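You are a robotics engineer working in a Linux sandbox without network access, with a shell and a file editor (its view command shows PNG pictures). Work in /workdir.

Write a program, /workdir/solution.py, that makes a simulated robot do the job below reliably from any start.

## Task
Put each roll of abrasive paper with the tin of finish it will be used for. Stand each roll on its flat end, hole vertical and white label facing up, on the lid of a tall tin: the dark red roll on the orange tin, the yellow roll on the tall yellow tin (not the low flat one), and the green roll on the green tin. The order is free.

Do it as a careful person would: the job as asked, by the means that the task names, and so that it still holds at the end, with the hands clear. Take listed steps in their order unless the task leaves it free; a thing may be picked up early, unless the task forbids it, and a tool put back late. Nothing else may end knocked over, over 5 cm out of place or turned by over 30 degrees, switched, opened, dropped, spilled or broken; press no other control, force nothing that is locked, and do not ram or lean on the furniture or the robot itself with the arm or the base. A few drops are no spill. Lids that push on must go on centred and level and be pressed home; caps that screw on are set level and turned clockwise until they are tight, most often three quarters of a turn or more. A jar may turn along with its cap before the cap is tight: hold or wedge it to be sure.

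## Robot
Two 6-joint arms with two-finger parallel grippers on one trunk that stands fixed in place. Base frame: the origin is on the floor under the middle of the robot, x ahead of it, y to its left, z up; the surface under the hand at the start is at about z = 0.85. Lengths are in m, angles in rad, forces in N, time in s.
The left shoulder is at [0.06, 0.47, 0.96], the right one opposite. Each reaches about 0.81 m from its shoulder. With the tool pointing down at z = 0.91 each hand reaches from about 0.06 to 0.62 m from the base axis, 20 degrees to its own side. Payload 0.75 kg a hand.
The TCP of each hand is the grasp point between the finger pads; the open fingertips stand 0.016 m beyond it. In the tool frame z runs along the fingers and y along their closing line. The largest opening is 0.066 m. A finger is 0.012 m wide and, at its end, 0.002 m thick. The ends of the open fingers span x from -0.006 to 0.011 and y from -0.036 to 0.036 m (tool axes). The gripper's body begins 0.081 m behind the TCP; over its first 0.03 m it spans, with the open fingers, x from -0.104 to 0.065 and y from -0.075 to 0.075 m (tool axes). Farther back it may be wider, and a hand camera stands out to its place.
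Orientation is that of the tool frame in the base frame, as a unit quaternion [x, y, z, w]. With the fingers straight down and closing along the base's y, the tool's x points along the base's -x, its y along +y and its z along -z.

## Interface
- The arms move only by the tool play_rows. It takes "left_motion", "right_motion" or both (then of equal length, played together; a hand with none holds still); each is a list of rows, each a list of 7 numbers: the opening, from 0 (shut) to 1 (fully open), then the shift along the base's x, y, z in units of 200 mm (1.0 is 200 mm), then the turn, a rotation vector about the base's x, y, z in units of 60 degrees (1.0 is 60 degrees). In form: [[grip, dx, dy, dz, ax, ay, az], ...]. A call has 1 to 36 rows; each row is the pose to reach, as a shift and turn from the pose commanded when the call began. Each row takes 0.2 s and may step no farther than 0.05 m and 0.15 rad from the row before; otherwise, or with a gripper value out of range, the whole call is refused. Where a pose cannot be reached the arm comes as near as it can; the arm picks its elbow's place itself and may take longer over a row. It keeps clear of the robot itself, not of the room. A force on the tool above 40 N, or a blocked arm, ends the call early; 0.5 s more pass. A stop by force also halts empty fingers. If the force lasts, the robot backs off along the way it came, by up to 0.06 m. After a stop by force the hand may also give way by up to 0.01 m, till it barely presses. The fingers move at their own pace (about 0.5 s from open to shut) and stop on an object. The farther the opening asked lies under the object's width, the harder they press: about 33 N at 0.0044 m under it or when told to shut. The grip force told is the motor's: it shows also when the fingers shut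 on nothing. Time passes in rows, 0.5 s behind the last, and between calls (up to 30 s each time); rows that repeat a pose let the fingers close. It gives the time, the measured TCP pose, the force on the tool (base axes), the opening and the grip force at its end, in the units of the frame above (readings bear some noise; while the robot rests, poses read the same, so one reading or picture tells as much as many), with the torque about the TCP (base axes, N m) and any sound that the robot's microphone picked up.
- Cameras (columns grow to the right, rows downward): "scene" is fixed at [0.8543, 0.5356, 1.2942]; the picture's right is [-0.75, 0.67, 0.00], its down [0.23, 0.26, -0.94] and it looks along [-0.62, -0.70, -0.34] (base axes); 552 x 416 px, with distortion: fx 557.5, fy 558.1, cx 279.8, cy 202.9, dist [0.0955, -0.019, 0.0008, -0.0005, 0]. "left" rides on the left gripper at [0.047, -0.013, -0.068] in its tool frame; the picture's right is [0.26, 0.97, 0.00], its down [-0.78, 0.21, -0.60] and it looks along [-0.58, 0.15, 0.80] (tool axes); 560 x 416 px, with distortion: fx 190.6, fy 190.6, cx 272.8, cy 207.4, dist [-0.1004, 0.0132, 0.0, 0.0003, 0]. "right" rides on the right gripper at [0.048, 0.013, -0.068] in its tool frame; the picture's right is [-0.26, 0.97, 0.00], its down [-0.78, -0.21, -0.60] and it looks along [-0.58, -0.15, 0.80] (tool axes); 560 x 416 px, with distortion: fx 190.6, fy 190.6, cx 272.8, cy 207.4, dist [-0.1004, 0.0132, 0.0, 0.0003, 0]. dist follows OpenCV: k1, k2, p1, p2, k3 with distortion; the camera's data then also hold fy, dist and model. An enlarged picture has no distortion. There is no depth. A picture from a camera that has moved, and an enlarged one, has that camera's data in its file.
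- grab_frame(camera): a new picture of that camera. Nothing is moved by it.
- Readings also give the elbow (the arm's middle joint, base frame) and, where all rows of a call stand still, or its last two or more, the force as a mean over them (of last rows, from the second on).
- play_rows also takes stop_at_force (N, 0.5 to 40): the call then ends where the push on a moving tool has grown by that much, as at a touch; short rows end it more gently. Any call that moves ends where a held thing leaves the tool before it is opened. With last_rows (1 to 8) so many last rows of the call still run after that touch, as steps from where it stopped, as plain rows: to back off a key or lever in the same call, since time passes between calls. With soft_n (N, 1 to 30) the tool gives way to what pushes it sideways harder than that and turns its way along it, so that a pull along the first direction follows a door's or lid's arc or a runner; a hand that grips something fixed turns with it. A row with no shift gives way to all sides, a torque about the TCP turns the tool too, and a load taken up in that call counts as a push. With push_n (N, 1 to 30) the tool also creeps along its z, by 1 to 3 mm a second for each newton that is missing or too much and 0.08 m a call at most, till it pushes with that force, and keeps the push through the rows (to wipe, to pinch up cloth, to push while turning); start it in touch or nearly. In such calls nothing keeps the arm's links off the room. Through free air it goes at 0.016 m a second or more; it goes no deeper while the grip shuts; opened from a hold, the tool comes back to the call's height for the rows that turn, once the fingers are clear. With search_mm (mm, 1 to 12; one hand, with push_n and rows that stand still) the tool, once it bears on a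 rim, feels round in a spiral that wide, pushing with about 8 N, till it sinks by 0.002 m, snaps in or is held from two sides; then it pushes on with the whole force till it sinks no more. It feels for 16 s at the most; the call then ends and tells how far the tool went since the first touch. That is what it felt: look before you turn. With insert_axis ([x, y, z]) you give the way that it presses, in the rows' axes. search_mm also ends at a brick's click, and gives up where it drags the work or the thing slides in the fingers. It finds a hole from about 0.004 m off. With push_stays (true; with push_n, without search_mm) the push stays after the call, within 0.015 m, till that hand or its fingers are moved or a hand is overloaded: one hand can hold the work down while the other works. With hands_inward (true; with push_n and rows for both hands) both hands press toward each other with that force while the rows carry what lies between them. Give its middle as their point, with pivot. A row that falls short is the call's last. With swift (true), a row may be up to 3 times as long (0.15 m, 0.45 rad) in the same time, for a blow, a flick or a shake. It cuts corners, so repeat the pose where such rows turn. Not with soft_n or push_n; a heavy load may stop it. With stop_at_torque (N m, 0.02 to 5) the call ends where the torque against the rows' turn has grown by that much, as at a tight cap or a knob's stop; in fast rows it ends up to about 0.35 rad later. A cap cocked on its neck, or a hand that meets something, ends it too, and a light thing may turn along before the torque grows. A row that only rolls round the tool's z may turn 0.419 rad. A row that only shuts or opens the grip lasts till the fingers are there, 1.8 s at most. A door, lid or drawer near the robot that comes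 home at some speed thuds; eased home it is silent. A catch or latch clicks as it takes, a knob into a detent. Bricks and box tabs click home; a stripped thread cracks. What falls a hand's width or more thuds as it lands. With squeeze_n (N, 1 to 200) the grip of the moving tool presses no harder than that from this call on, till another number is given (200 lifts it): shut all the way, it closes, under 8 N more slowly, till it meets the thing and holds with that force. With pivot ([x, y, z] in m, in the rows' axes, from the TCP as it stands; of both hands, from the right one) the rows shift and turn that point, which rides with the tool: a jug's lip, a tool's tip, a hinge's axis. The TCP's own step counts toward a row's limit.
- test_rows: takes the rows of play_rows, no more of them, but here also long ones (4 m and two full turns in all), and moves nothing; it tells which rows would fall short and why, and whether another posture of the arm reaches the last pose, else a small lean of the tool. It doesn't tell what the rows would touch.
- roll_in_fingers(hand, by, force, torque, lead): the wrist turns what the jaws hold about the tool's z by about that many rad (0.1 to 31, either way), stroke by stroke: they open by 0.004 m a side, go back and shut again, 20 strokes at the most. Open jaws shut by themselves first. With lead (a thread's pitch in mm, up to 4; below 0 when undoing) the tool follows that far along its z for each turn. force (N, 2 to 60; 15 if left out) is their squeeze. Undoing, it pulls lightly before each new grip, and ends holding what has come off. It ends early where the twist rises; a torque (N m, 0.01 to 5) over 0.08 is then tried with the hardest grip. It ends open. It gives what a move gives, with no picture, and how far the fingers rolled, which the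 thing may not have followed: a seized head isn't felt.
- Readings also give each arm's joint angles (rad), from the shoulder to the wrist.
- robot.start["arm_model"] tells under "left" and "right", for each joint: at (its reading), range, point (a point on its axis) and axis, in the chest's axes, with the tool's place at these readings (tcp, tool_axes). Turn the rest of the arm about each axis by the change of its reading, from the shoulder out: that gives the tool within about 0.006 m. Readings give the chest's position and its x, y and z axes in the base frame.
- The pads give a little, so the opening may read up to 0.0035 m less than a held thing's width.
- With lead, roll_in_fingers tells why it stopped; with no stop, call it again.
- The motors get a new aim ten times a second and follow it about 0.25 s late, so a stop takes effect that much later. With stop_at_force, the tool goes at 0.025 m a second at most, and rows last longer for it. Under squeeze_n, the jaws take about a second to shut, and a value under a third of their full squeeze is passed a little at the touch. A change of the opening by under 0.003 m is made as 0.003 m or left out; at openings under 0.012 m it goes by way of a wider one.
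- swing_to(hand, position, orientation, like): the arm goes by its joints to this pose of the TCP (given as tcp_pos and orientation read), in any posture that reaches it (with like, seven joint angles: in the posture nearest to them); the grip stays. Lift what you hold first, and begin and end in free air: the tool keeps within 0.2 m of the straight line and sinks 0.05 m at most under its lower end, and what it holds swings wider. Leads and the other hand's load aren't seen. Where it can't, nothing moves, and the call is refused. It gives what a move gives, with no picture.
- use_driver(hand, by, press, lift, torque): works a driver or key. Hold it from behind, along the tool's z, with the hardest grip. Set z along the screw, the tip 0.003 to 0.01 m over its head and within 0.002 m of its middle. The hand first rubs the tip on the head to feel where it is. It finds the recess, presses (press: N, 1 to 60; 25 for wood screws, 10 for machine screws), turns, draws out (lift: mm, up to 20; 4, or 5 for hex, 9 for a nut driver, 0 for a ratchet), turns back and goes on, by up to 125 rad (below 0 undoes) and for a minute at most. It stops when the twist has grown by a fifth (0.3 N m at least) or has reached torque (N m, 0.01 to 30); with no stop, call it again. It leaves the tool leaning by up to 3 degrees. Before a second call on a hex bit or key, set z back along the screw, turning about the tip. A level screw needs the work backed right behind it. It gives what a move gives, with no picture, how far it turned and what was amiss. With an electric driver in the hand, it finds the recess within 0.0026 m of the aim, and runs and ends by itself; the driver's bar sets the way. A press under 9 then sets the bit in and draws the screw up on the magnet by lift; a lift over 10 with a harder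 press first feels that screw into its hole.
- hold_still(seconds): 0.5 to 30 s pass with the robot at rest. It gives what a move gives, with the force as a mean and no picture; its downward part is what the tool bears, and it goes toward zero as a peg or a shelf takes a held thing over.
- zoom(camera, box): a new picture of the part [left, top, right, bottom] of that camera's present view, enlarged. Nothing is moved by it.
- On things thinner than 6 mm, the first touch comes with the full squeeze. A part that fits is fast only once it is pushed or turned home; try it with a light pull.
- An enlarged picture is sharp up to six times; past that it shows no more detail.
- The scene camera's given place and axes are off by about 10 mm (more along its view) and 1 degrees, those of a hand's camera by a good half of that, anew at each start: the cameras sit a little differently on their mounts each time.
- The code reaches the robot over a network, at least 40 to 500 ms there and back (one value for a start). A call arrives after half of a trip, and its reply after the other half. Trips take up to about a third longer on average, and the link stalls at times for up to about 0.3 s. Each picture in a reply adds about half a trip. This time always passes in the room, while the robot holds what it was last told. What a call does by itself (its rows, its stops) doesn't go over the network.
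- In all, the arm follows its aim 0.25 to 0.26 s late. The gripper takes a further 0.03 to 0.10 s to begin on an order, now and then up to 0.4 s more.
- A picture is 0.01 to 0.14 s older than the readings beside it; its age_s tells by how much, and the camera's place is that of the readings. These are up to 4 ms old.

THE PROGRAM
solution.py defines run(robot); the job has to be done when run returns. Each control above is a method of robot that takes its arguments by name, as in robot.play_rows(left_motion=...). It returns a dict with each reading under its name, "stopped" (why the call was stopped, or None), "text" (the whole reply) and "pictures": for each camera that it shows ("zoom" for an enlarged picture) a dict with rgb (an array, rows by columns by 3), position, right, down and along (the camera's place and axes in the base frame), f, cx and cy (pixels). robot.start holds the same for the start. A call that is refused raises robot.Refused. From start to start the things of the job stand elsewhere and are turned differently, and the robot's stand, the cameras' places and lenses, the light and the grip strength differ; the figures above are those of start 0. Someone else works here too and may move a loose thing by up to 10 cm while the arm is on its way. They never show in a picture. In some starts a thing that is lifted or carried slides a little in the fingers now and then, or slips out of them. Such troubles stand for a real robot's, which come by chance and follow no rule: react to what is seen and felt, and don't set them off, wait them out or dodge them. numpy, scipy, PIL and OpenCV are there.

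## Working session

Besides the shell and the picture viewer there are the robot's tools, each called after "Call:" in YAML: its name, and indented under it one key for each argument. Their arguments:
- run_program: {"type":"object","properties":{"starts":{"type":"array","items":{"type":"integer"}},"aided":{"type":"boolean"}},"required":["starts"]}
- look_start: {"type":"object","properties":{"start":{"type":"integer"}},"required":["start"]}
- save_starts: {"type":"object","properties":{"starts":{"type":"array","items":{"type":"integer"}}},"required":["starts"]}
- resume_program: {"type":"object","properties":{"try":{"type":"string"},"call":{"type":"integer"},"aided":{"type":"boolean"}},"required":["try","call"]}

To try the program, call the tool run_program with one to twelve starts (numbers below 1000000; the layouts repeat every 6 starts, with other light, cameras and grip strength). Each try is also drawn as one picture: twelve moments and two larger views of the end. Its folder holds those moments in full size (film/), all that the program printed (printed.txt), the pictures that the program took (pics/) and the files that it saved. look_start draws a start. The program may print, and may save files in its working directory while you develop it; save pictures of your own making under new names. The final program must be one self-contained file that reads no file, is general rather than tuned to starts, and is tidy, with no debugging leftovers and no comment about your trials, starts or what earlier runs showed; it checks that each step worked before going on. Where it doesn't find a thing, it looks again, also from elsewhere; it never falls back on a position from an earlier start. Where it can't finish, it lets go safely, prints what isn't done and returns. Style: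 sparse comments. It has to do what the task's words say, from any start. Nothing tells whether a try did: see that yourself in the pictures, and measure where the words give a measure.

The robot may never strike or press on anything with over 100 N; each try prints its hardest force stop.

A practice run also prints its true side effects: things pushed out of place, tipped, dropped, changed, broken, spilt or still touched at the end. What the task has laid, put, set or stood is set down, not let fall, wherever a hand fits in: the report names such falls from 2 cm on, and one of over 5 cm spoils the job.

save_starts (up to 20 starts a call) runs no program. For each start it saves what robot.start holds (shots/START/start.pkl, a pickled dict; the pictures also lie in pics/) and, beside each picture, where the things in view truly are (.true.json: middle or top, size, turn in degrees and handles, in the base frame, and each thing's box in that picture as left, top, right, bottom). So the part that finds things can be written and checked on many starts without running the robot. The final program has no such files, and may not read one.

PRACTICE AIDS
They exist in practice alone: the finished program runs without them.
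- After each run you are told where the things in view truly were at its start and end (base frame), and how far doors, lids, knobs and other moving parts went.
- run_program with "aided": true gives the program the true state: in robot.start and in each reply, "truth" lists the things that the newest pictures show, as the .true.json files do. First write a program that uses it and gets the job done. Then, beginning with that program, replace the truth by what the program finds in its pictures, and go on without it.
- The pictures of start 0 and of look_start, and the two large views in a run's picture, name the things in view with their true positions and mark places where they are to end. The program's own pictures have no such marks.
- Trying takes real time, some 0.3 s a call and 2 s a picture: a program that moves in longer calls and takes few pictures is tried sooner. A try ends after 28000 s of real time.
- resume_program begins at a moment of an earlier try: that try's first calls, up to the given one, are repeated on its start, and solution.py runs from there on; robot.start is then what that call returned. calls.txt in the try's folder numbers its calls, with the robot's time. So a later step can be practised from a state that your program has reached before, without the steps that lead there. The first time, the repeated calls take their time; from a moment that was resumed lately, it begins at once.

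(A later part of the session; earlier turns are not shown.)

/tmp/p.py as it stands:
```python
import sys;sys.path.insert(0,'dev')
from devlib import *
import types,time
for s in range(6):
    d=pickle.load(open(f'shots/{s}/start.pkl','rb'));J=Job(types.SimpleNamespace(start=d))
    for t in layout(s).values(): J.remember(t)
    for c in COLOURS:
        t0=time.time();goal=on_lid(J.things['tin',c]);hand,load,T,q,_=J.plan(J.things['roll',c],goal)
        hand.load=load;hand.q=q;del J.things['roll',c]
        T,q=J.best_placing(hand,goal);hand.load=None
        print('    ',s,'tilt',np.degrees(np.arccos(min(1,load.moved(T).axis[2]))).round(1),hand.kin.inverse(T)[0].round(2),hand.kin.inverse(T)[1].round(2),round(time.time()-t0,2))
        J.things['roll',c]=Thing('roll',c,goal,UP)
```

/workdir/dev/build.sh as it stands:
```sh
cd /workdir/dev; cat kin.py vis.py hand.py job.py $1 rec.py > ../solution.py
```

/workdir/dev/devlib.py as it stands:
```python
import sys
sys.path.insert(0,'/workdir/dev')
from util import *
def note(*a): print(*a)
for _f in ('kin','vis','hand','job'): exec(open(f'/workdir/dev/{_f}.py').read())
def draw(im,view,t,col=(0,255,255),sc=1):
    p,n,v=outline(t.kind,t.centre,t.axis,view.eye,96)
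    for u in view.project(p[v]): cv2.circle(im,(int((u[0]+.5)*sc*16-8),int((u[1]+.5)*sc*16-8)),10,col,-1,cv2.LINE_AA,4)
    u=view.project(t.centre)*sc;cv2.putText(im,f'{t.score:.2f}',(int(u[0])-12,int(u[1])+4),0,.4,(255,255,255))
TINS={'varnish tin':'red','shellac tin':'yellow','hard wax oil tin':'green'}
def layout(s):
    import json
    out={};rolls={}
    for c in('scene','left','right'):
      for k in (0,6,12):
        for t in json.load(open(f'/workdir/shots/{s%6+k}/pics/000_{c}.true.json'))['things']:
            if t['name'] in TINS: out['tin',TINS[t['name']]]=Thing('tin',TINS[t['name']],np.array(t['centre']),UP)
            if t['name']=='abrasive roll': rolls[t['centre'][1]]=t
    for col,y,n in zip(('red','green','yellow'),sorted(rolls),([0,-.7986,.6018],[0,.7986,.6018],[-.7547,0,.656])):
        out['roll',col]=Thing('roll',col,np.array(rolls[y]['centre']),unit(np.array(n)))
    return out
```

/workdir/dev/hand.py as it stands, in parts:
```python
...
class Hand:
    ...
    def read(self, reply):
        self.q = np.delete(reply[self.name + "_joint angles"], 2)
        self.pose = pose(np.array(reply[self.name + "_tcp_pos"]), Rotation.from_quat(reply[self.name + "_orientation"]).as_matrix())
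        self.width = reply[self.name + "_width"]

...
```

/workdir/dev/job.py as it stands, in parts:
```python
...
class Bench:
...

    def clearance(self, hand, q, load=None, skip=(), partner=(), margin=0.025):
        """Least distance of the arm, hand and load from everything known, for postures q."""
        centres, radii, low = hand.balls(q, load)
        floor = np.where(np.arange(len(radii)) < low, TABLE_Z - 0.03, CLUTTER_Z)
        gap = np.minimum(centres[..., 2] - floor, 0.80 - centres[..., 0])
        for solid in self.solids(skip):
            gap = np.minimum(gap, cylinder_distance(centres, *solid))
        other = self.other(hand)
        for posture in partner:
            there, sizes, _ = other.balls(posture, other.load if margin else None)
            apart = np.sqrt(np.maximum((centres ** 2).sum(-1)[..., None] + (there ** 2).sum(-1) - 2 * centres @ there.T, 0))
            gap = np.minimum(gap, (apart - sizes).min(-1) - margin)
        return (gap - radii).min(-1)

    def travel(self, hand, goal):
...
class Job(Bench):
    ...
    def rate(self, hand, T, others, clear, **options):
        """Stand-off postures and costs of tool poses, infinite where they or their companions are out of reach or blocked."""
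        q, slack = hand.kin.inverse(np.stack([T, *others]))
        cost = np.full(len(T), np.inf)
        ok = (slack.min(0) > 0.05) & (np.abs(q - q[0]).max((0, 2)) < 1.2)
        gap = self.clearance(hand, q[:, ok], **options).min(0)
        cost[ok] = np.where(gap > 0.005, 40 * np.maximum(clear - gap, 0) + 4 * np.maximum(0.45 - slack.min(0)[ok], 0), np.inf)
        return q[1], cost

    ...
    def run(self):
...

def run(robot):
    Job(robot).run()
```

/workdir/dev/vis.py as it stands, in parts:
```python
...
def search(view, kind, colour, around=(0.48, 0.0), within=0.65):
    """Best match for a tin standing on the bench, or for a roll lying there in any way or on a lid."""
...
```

```bash
cd /workdir; python3 - <<'E'
s=open('/workdir/dev/job.py').read()
s=s.replace('''partner=(), margin=0.025):''','''partner=(), margin=0.025, guided=False):''')
s=s.replace('''        return (gap - radii).min(-1)
''','''        # Fingers that a camera guides need only a third of the room.
        return ((gap - radii) * np.where(np.arange(len(radii)) < low * guided, 3, 1)).min(-1)
''')
s=s.replace("gap = self.clearance(hand, q[:, ok], **options).min(0)","gap = self.clearance(hand, q[:, ok], guided=True, **options).min(0)")
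open('/workdir/dev/job.py','w').write(s)
s=open('/workdir/dev/rec.py').read()
s=s.replace('''def run(robot):''','''def run(robot):
    np.set_printoptions(suppress=True)''')
open('/workdir/dev/rec.py','w').write(s)
E
python3 /tmp/p.py; sh dev/build.sh
```

```text
plan green left cost 1.18 load [-0.008  0.036  0.014] [ 0.51  0.   -0.86] [ 1.11  0.48  1.26  0.05  0.97 -0.71] [] 0.97
     0 tilt 9.5 [ 0.81  0.7   0.83 -0.29  0.98 -2.56] 0.49 0.27
plan red right cost 0.19 load [-0.004 -0.036  0.011] [ 0.3   0.   -0.96] [ 0.19 -0.08  2.09  0.72  1.26 -1.18] [] 0.83
     0 tilt 0.0 [ 0.62  0.36  1.32 -0.26  1.3  -2.13] 0.86 0.35
plan yellow left cost 0.17 load [-0.004 -0.036  0.011] [ 0.3   0.   -0.96] [ 1.19  0.08  1.86 -0.64  1.18  1.06] [] 0.97
     0 tilt 0.0 [0.49 0.54 1.03 0.27 1.44 2.04] 0.68 0.32
plan green left cost 0.73 load [-0.008  0.036  0.014] [ 0.51  0.   -0.86] [ 0.9   0.28  1.57  0.17  0.88 -0.98] [] 0.98
     1 tilt 3.2 [ 0.69  0.69  0.83 -0.3   1.13 -2.52] 0.51 0.24
plan red right cost 0.25 load [-0.007 -0.035  0.012] [ 0.43  0.   -0.9 ] [ 0.53  0.09  1.82  0.51  1.07 -1.15] [] 0.92
     1 tilt 0.0 [ 0.68  0.63  0.9  -0.36  1.36 -2.16] 0.58 0.28
plan yellow left cost 0.16 load [-0.004 -0.036  0.011] [ 0.3   0.   -0.96] [ 0.89 -0.13  2.11 -0.63  0.96  0.91] [] 0.98
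     1 tilt 0.0 [0.28 0.4  1.25 0.28 1.39 1.9 ] 0.81 0.35
plan green left cost 0.78 load [-0.008  0.036  0.014] [ 0.51  0.   -0.86] [ 1.11  0.48  1.26  0.05  0.97 -0.71] [] 0.99
     2 tilt 3.2 [ 0.85  0.69  0.82 -0.27  1.11 -2.59] 0.47 0.31
plan red right cost 0.23 load [-0.004 -0.036  0.011] [ 0.3   0.   -0.96] [ 0.19 -0.08  2.09  0.72  1.26 -1.18] [] 0.93
     2 tilt 0.0 [ 0.49  0.61  0.91 -0.19  1.39 -2.47] 0.59 0.29
plan yellow left cost 0.17 load [-0.004 -0.036  0.011] [ 0.3   0.   -0.96] [ 1.18  0.04  1.92 -0.62  1.11  1.21] [] 0.99
     2 tilt 0.0 [0.53 0.52 1.06 0.25 1.39 2.16] 0.7 0.33
plan green left cost 2.06 load [-0.008  0.036  0.014] [ 0.51  0.   -0.86] [ 0.97  0.41  1.36  0.13  0.95 -0.88] [] 0.94
     3 tilt 18.9 [ 0.69  0.77  0.77 -0.32  0.82 -2.51] 0.45 0.19
plan red right cost 0.45 load [-0.008 -0.036  0.014] [ 0.51  0.   -0.86] [ 0.45  0.05  1.82  0.42  1.19 -1.15] [] 0.98
     3 tilt 0.0 [ 0.63  0.68  0.83 -0.42  1.3  -2.21] 0.51 0.26
plan yellow left cost 0.15 load [-0.004 -0.036  0.011] [ 0.3   0.   -0.96] [ 0.97 -0.04  2.02 -0.6   0.96  1.12] [] 0.94
     3 tilt 0.0 [0.33 0.4  1.25 0.28 1.37 1.95] 0.82 0.36
plan green left cost 0.94 load [-0.008  0.036  0.014] [ 0.51  0.   -0.86] [ 1.11  0.48  1.25  0.05  0.97 -0.71] [] 0.97
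     4 tilt 6.3 [ 0.91  0.68  0.85 -0.36  1.09 -2.39] 0.53 0.34
plan red right cost 0.19 load [-0.004 -0.036  0.011] [ 0.3   0.   -0.96] [ 0.19 -0.08  2.09  0.72  1.26 -1.18] [] 0.87
     4 tilt 0.0 [ 0.6   0.31  1.39 -0.25  1.27 -2.14] 0.91 0.37
plan yellow left cost 0.16 load [-0.004 -0.036  0.011] [ 0.3   0.   -0.96] [ 1.19  0.08  1.86 -0.64  1.18  1.06] [] 0.97
     4 tilt 0.0 [0.51 0.5  1.1  0.28 1.43 1.97] 0.72 0.34
plan green left cost 1.43 load [-0.008  0.036  0.014] [ 0.51  0.   -0.86] [ 1.02  0.57  1.1   0.09  1.04 -0.8 ] [] 0.98
     5 tilt 12.6 [ 0.83  0.72  0.82 -0.3   0.93 -2.55] 0.5 0.28
plan red right cost 0.19 load [-0.004 -0.036  0.011] [ 0.3   0.   -0.96] [ 0.17  0.07  1.91  0.71  1.3  -1.18] [] 0.99
     5 tilt 0.0 [ 0.54  0.49  1.1  -0.27  1.4  -2.05] 0.73 0.33
plan yellow left cost 0.16 load [-0.004 -0.036  0.011] [ 0.3   0.   -0.96] [ 1.05  0.11  1.83 -0.61  1.06  1.09] [] 0.98
     5 tilt 0.0 [0.43 0.55 1.   0.26 1.44 2.07] 0.67 0.32
```

Call:
run_program:
  starts: [0,3]
  aided: true

```text
start 0: the program ran to its end; ended at 167 s after 102 calls; force stops 0; side effects: none; picture: runs/008_start0/film.png
truly, at the start (base frame, m): abrasive roll middle [0.35, -0.245, 0.901], turned -90.0 degrees; varnish tin middle [0.502, -0.19, 0.909], turned -56.0 degrees; abrasive roll middle [0.344, 0.134, 0.899], turned -89.0 degrees; shellac tin middle [0.542, 0.175, 0.909], turned 67.0 degrees; abrasive roll middle [0.35, -0.095, 0.901], turned -90.0 degrees; hard wax oil tin middle [0.538, -0.011, 0.909], turned -168.0 degrees; battery pack middle [0.35, -0.17, 0.885], turned -90.0 degrees; tape measure middle [0.4, 0.13, 0.883], turned -90.0 degrees; oak rail middle [0.52, -0.4, 0.865], turned -97.0 degrees; middle bench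 drawer middle [0.429, -0.075, 0.695], slid to 0.0 (shut 0.0, open 0.36); glue brush middle [0.62, -0.38, 0.857], turned -90.0 degrees
truly, at the end (base frame, m): abrasive roll middle [0.502, -0.19, 0.986], turned 3.0 degrees; varnish tin middle [0.502, -0.19, 0.909], turned -56.0 degrees; abrasive roll middle [0.542, 0.173, 0.986], turned 26.0 degrees; shellac tin middle [0.542, 0.175, 0.909], turned 67.0 degrees; abrasive roll middle [0.535, -0.006, 0.986], turned 179.0 degrees; hard wax oil tin middle [0.538, -0.011, 0.909], turned -168.0 degrees; ash board middle [0.38, 0.45, 0.86], turned 0.0 degrees; battery pack middle [0.35, -0.17, 0.885], turned -90.0 degrees; oak rail middle [0.52, -0.4, 0.865], turned -97.0 degrees; right dowel middle [0.57, 0.36, 0.898], slid to 0.0 (shut 0.0, open 0.014); walnut board middle [0.33, -0.57, 0.861], turned -90.0 degrees; tape measure middle [0.4, 0.13, 0.883], turned -90.0 degrees; left dowel middle [0.57, 0.5, 0.898], slid to 0.0 (shut 0.0, open 0.014); dowelled rail middle [0.57, 0.43, 0.87], turned -90.0 degrees; glue brush middle [0.62, -0.38, 0.857], turned -90.0 degrees; wood shaving middle [0.49, -0.6, 0.852], turned -128.0 degrees
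truly, parts that move: middle bench drawer slides from 0 (shut) to 360 (open) mm: 0 at the start, 0 to 0 on the way, 0 at the end; right dowel slides from 0 (shut) to 14 (open) mm: 0 at the start, 0 to 0 on the way, 0 at the end; left dowel slides from 0 (shut) to 14 (open) mm: 0 at the start, 0 to 0 on the way, 0 at the end
cpu 12

start 3: the program ran to its end; ended at 194 s after 110 calls; force stops 0; side effects: none; picture: runs/008_start3/film.png
truly, at the start (base frame, m): abrasive roll middle [0.4, -0.195, 0.901], turned -90.0 degrees; varnish tin middle [0.599, -0.148, 0.909], turned -126.0 degrees; abrasive roll middle [0.394, 0.184, 0.899], turned -89.0 degrees; shellac tin middle [0.546, 0.261, 0.909], turned -102.0 degrees; abrasive roll middle [0.4, -0.045, 0.901], turned -90.0 degrees; hard wax oil tin middle [0.628, 0.025, 0.909], turned -179.0 degrees; battery pack middle [0.4, -0.12, 0.885], turned -90.0 degrees; tape measure middle [0.45, 0.18, 0.883], turned -90.0 degrees; oak rail middle [0.57, -0.35, 0.865], turned -97.0 degrees
truly, at the end (base frame, m): abrasive roll middle [0.597, -0.15, 0.986], turned -11.0 degrees; varnish tin middle [0.599, -0.148, 0.909], turned -126.0 degrees; abrasive roll middle [0.548, 0.26, 0.986], turned 22.0 degrees; shellac tin middle [0.546, 0.261, 0.909], turned -102.0 degrees; abrasive roll middle [0.624, 0.03, 0.986], turned -168.0 degrees; hard wax oil tin middle [0.628, 0.025, 0.909], turned -179.0 degrees; ash board middle [0.43, 0.5, 0.86], turned 0.0 degrees; walnut board middle [0.38, -0.52, 0.861], turned -90.0 degrees; tape measure middle [0.45, 0.18, 0.883], turned -90.0 degrees; battery pack middle [0.4, -0.12, 0.885], turned -90.0 degrees; oak rail middle [0.57, -0.35,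 0.865], turned -97.0 degrees; right dowel middle [0.62, 0.41, 0.898], slid to 0.0 (shut 0.0, open 0.014); ash offcut middle [0.315, 0.64, 0.862], turned -60.0 degrees; dowelled rail middle [0.62, 0.48, 0.87], turned -90.0 degrees; walnut offcut middle [0.38, 0.67, 0.862], turned -90.0 degrees; left dowel middle [0.62, 0.55, 0.898], slid to 0.0 (shut 0.0, open 0.014)
truly, parts that move: right dowel slides from 0 (shut) to 14 (open) mm: 0 at the start, 0 to 0 on the way, 0 at the end; left dowel slides from 0 (shut) to 14 (open) mm: 0 at the start, 0 to 0 on the way, 0 at the end
cpu 12
```

```bash
cd /workdir; for d in $(ls -d runs/* | tail -2); do echo $d; grep -v "find (\|  at \[" $d/out.txt | cut -c1-170; done
```

```text
runs/008_start0
[6] plan green left cost 1.2 load [-0.008  0.036  0.014] [ 0.51  0.   -0.86] [ 1.11  0.49  1.23  0.06  0.98 -0.68] [] 0.97
[9]   pick look 0.91 [ 0.3516 -0.0954  0.8998] [-0.002  0.789  0.614] label 1.0
[11]   pick look 0.73 [ 0.351  -0.0951  0.9001] [0.021 0.809 0.587] label 1.0
[15]   pick look 0.63 [ 0.3511 -0.0954  0.8995] [0.009 0.806 0.591] label 1.0
[18]   width 0.0265
[20]   in hand 0.62 width 0.0262 moved [ 3.3  1.2 -0.5] 1.4
[22]   in hand 0.81 width 0.0262 moved [-0.   0.2  0.4] 0.5
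[24]   held 0.77 [2.8 1.8 3.3] [-0.155  0.15   0.976] [-0.11   0.119  0.987]
[24]   place height 40.0 miss 34.7 tilt 12.6 [ 0.84  0.56  0.94 -0.28  1.05 -2.57]
[27]   in hand 0.82 width 0.0262 moved [-0.1  0.1  0.2] 0.5
[28]   held 0.79 [ 2.1 -1.   4.9] [-0.147  0.164  0.975] [-0.113  0.123  0.986]
[28]   place height 9.2 miss 3.1 tilt 12.7 [ 0.81  0.7   0.78 -0.26  1.05 -2.61]
[30]   in hand 0.82 width 0.0262 moved [0.  0.1 0.1] 0.1
[31]   held 0.78 [2.7 2.2 7.2] [-0.151  0.15   0.977] [-0.117  0.131  0.984]
[31]   place height -0.0 miss 1.5 tilt 12.3 [ 0.8   0.69  0.85 -0.26  1.   -2.6 ]
[37] result green [-3.8  3.7  1.8] [-0.01 -0.04  1.  ] True
[39] plan red right cost 0.19 load [-0.004 -0.036  0.011] [ 0.3   0.   -0.96] [ 0.2  -0.1   2.13  0.71  1.23 -1.28] [] 0.94
[42]   pick look 0.91 [ 0.3527 -0.2424  0.9023] [-0.008 -0.797  0.604] label 1.0
[44]   pick look 0.91 [ 0.3523 -0.2428  0.9028] [-0.017 -0.803  0.595] label 1.0
[46]   pick look 0.93 [ 0.3521 -0.243   0.9027] [-0.022 -0.804  0.594] label 1.0
[48]   width 0.0262
[50]   in hand 0.94 width 0.0262 moved [ 2.1 -1.1 -0.6] 1.3
[52]   in hand 0.88 width 0.0254 moved [ 1.  -0.6  0.6] 5.5
[54]   held 0.74 [-1.4 -5.   0.7] [-0.109  0.055  0.993] [-0.09   0.026  0.996]
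[54]   place height 46.8 miss 20.6 tilt 0.0 [ 0.66  0.3   1.22 -0.27  1.46 -2.13]
[56]   in hand 0.89 width 0.0254 moved [-0.   0.4  0.1] 0.7
[57]   held 0.78 [-0.2 -5.   0. ] [ 0.    -0.004  1.   ] [ 0.008 -0.034  0.999]
[57]   place height 9.1 miss 1.2 tilt 0.2 [ 0.59  0.39  1.21 -0.16  1.42 -2.23]
[59]   in hand 0.89 width 0.0254 moved [ 0.1 -0.1 -0. ] 0.3
[60]   held 0.77 [ 0.3 -6.1  0.4] [-0.006  0.004  1.   ] [ 0.007 -0.029  1.   ]
[60]   place height -2.4 miss 0.8 tilt 0.4 [ 0.59  0.39  1.25 -0.16  1.38 -2.22]
[66] result red [ 0.8 -0.4 -1.7] [-0.   -0.03  1.  ] True
[66] plan yellow left cost 0.18 load [-0.004 -0.036  0.011] [ 0.3   0.   -0.96] [ 1.14 -0.    1.97 -0.63  1.04  1.05] [] 0.97
[69]   pick look 0.91 [0.3465 0.1351 0.8992] [-0.767  0.1    0.633] label 1.0
[71]   pick look 0.87 [0.3462 0.1348 0.8988] [-0.758  0.108  0.644] label 1.0
[73]   pick look 0.87 [0.3457 0.1346 0.8985] [-0.755  0.11   0.647] label 1.0
[75]   width 0.0258
[77]   in hand 0.95 width 0.0258 moved [ 2.  -1.2  0.2] 0.4
[79]   in hand 0.9 width 0.0254 moved [ 0.3 -0.3  0.6] 2.3
[81]   held 0.65 [-1.8  0.4  0.3] [0.006 0.092 0.996] [0.002 0.034 0.999]
[81]   place height 49.8 miss 14.4 tilt 0.0 [0.46 0.52 0.87 0.27 1.6  2.07]
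[85]   in hand 0.92 width 0.0254 moved [ 0.1  0.1 -0. ] 0.2
[86]   held 0.74 [-3.2 -1.4 -2.1] [0.008 0.013 1.   ] [-0.001 -0.053  0.999]
[86]   place height 7.6 miss 3.2 tilt 0.9 [0.52 0.56 0.94 0.18 1.53 2.09]
[88]   in hand 0.93 width 0.0254 moved [ 0. -0.  0.] 0.7
[89]   held 0.67 [-2.1  0.2 -2.4] [0.008 0.021 1.   ] [-0.    -0.044  0.999]
[89]   place height -4.8 miss 1.9 tilt 1.3 [0.52 0.57 0.96 0.18 1.5  2.09]
[94] result yellow [-1.9 -0.4  5.3] [-0.04  0.04  1.  ] True
[96] result green [-4.2  4.   4.2] [-0.01 -0.04  1.  ] True
[98] result red [-0.6 -0.6  4.3] [-0.01 -0.03  1.  ] True
[100] result yellow [-1.4 -2.7  5.8] [-0.03  0.01  1.  ] True
runs/008_start3
[8] plan green left cost 1.58 load [-0.008  0.036  0.014] [ 0.51  0.   -0.86] [ 0.98  0.4   1.38  0.07  0.91 -0.86] [] 0.94
[11]   pick look 0.91 [ 0.3991 -0.0452  0.9044] [-0.017  0.82   0.572] label 1.0
[13]   pick look 0.89 [ 0.4013 -0.0438  0.9042] [-0.022  0.824  0.566] label 1.0
[15]   pick look 0.79 [ 0.4019 -0.0432  0.9043] [-0.026  0.822  0.569] label 1.0
[19]   width 0.027
[21]   in hand 0.75 width 0.0259 moved [3.8 0.9 0.5] 4.6
[23]   in hand 0.92 width 0.0259 moved [-0.   0.1  0.5] 0.6
[25]   held 0.75 [-16.5   9.3  -5.4] [-0.337  0.124  0.933] [-0.22   0.16   0.962]
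[25]   place height 31.7 miss 64.0 tilt 22.1 [ 0.65  0.55  0.96 -0.23  0.96 -2.58]
[29]   in hand 0.86 width 0.0259 moved [0.2 0.1 0.5] 0.8
[30]   held 0.76 [-14.6  12.8  -0.7] [-0.294  0.195  0.936] [-0.192  0.253  0.948]
[30]   place height 8.5 miss 0.8 tilt 20.6 [ 0.64  0.9   0.43 -0.09  1.11 -2.65]
[32]   in hand 0.85 width 0.0259 moved [0.  0.1 0.1] 0.1
[33]   held 0.76 [-15.1  13.2  -0.8] [-0.293  0.196  0.936] [-0.194  0.257  0.947]
[33]   place height 0.1 miss 2.1 tilt 20.7 [ 0.64  0.86  0.55 -0.09  1.04 -2.64]
[39] result green [-7.6  4.8  3.7] [-0.04 -0.01  1.  ] True
[39] plan red right cost 0.56 load [-0.008 -0.036  0.014] [ 0.51  0.   -0.86] [ 0.48  0.03  1.89  0.39  1.06 -1.38] [] 0.98
[42]   pick look 0.88 [ 0.3992 -0.1944  0.8939] [ 0.059 -0.747  0.662] label 1.0
[44]   pick look 0.88 [ 0.397  -0.1898  0.8963] [ 0.061 -0.751  0.658] label 1.0
[46]   pick look 0.9 [ 0.3966 -0.1879  0.8975] [ 0.069 -0.768  0.637] label 1.0
[48]   width 0.027
[50]   in hand 0.92 width 0.0259 moved [ 3.4 -1.3  2.9] 3.7
[52]   in hand 0.95 width 0.0259 moved [-0.  -0.1  0.3] 0.8
[54]   held 0.8 [16.6  7.   0.1] [-0.006 -0.124  0.992] [-0.044 -0.038  0.998]
[54]   place height 43.0 miss 16.0 tilt 0.0 [ 0.62  0.57  0.84 -0.3   1.32 -2.4 ]
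[57]   in hand 0.94 width 0.0259 moved [ 0.  -0.   0.2] 0.4
[58]   held 0.75 [15.   7.2 -1.2] [ 0.001 -0.     1.   ] [-0.041  0.088  0.995]
[58]   place height 9.8 miss 1.5 tilt 0.1 [ 0.62  0.68  0.76 -0.37  1.35 -2.49]
[60]   in hand 0.95 width 0.0259 moved [ 0.1 -0.   0. ] 0.1
[61]   held 0.74 [15.   6.7 -1. ] [-0.002 -0.003  1.   ] [-0.044  0.085  0.995]
[61]   place height -0.8 miss 2.2 tilt 0.2 [ 0.62  0.67  0.82 -0.38  1.31 -2.47]
[67] result red [-5.9  0.1  3.8] [-0.05  0.01  1.  ] True
[67] plan yellow left cost 0.14 load [-0.004 -0.036  0.011] [ 0.3   0.   -0.96] [ 0.94 -0.06  2.01 -0.55  0.96  0.91] [] 0.94
[70]   pick look 0.93 [0.3923 0.1851 0.8982] [-0.743  0.087  0.664] label 1.0
[72]   pick look 0.9 [0.3948 0.1863 0.8992] [-0.733  0.097  0.673] label 1.0
[75]   pick look 0.9 [0.3956 0.1862 0.8999] [-0.739  0.093  0.667] label 1.0
[78]   width 0.0259
[80]   in hand 0.98 width 0.0259 moved [ 2.1 -1.1 -1.7] 0.5
[82]   in hand 0.96 width 0.0259 moved [-0.   0.1 -0.1] 0.2
[84]   held 0.73 [-23.1  17.3  -1. ] [-0.079 -0.019  0.997] [0.006 0.002 1.   ]
[84]   place height 52.7 miss 41.1 tilt 0.0 [0.24 0.38 1.11 0.31 1.65 1.62]
[87]   in hand 0.94 width 0.0259 moved [-0.  -0.1  0. ] 0.2
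[88]   held 0.73 [-24.4  18.    4.4] [0.031 0.004 1.   ] [0.082 0.018 0.996]
[88]   place height 13.5 miss 4.5 tilt 1.8 [0.29 0.5  1.06 0.34 1.58 1.84]
[90]   in hand 0.96 width 0.0259 moved [ 0.2  0.  -0.2] 0.5
[91]   held 0.75 [-18.2  18.8  -0.5] [-0.045  0.016  0.999] [0.048 0.027 0.998]
[91]   place height 4.0 miss 3.1 tilt 2.8 [0.28 0.47 1.14 0.34 1.52 1.8 ]
[93]   in hand 0.95 width 0.0259 moved [ 0.2  0.  -0.4] 0.8
[94]   held 0.71 [-22.8  21.3   2.1] [-0.029 -0.009  1.   ] [0.027 0.015 1.   ]
[94]   place height 3.4 miss 4.7 tilt 1.8 [0.29 0.47 1.15 0.33 1.5  1.8 ]
[96]   in hand 0.91 width 0.0259 moved [ 0.1  0.1 -0.1] 0.4
[97]   held 0.74 [-23.3  20.2   0.5] [-0.047 -0.009  0.999] [0.008 0.016 1.   ]
[97]   place height 0.6 miss 3.0 tilt 2.8 [0.29 0.45 1.18 0.33 1.47 1.8 ]
[102] result yellow [ 2.  -0.5  5.2] [-0.01  0.01  1.  ] True
[104] result green [-6.3  5.3  3.3] [-0.03  0.    1.  ] True
[106] result red [-4.7  0.6  6.7] [-0.03  0.03  1.  ] True
[108] result yellow [ 2.2 -0.4  4.1] [-0.02  0.01  1.  ] True
```

View /workdir/runs/008_start3/film.png

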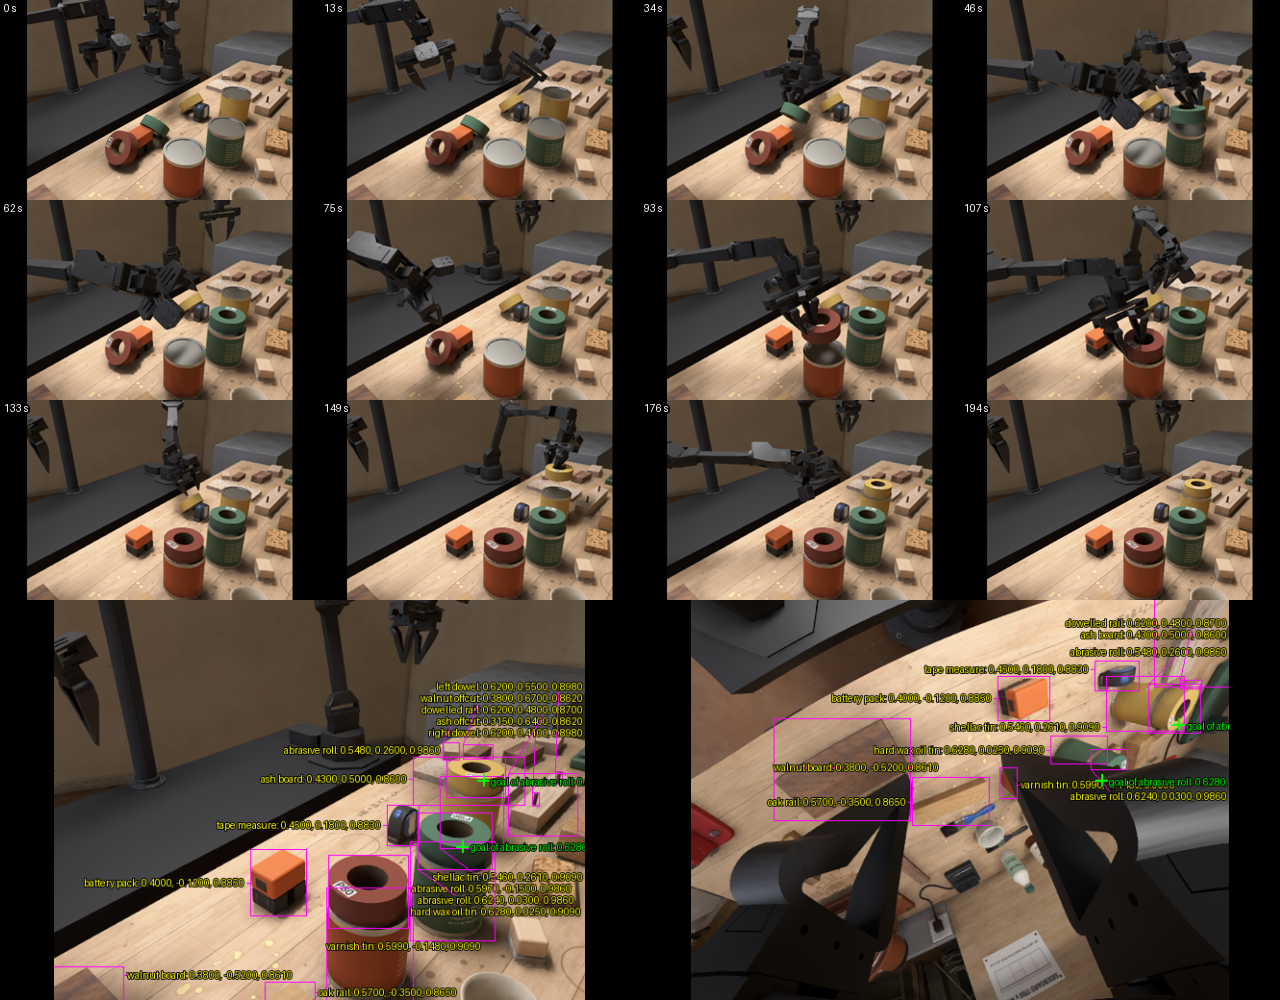

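```bash
cd /workdir; ls runs/008_start3 runs/008_start3/film; head -c 600 runs/008_start3/calls.txt; du -sh runs; df -h /workdir | tail -1
```

```text
runs/008_start3:
calls.txt
film
film.png
log.pkl
out.txt
pics
printed.txt
solution.py

runs/008_start3/film:
00_0s.png
01_13s.png
02_34s.png
03_46s.png
04_62s.png
05_75s.png
06_93s.png
07_107s.png
08_133s.png
09_149s.png
10_176s.png
11_194s.png
1 1.1 s swing_to
2 3.3 s play_rows
3 3.5 s grab_frame
4 5.5 s swing_to
5 7.7 s play_rows
6 7.9 s grab_frame
7 13.1 s play_rows
8 13.3 s grab_frame
9 16.5 s play_rows
10 20.7 s play_rows
11 20.9 s grab_frame
12 23.1 s play_rows
13 23.4 s grab_frame
14 25.1 s play_rows
15 25.4 s grab_frame
16 26.9 s play_rows
17 28.3 s play_rows
18 29.6 s play_rows
19 31.2 s play_rows
20 33.5 s play_rows
21 33.8 s grab_frame
22 39.0 s play_rows
23 39.3 s grab_frame
24 43.3 s play_rows
25 43.6 s grab_frame
26 46.5 s play_rows
27 47.8 s play_rows
28 49.2 s play_rows
29 49.4 s grab_frame
30 49.8 s grab_frame
31 51.191M	runs
/dev/vda        252G  1.6G   80G   2% /
```

```bash
cd /workdir; cat > dev/summ.py <<'E'
import sys,glob,re
for d in sorted(glob.glob('/workdir/runs/'+sys.argv[1])):
    L=open(d+'/out.txt').read().splitlines()
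    print('==',d.split('/')[-1],L[-1].split()[0],'plans',sum('] plan' in l for l in L),'place looks',sum('  place ' in l for l in L))
    for l in L:
        show='TROUBLE' in l or 'hand over' in l or 'Error' in l or 'NOTE' in l
        m=re.search(r'in hand ([\d.]+) .*moved \[(.*)\] ([\d.]+)',l)
        if m: show=float(m[1])<.55 or float(m[3])>8 or max(abs(float(x)) for x in m[2].split())>5.5
        m=re.search(r'(pick look|held) ([\d.]+)',l)
        if m: show=float(m[2])<.55 or 'label -1' in l
        m=re.search(r'result \w+ \[(.*?)\] .* (\w+)$',l)
        if m: show=max(abs(float(x)) for x in m[1].split())>10 or m[2]!='True'
        if show: print('  ',re.sub(r'\s+',' ',l)[:200])
E
```

```text
(no output)
```

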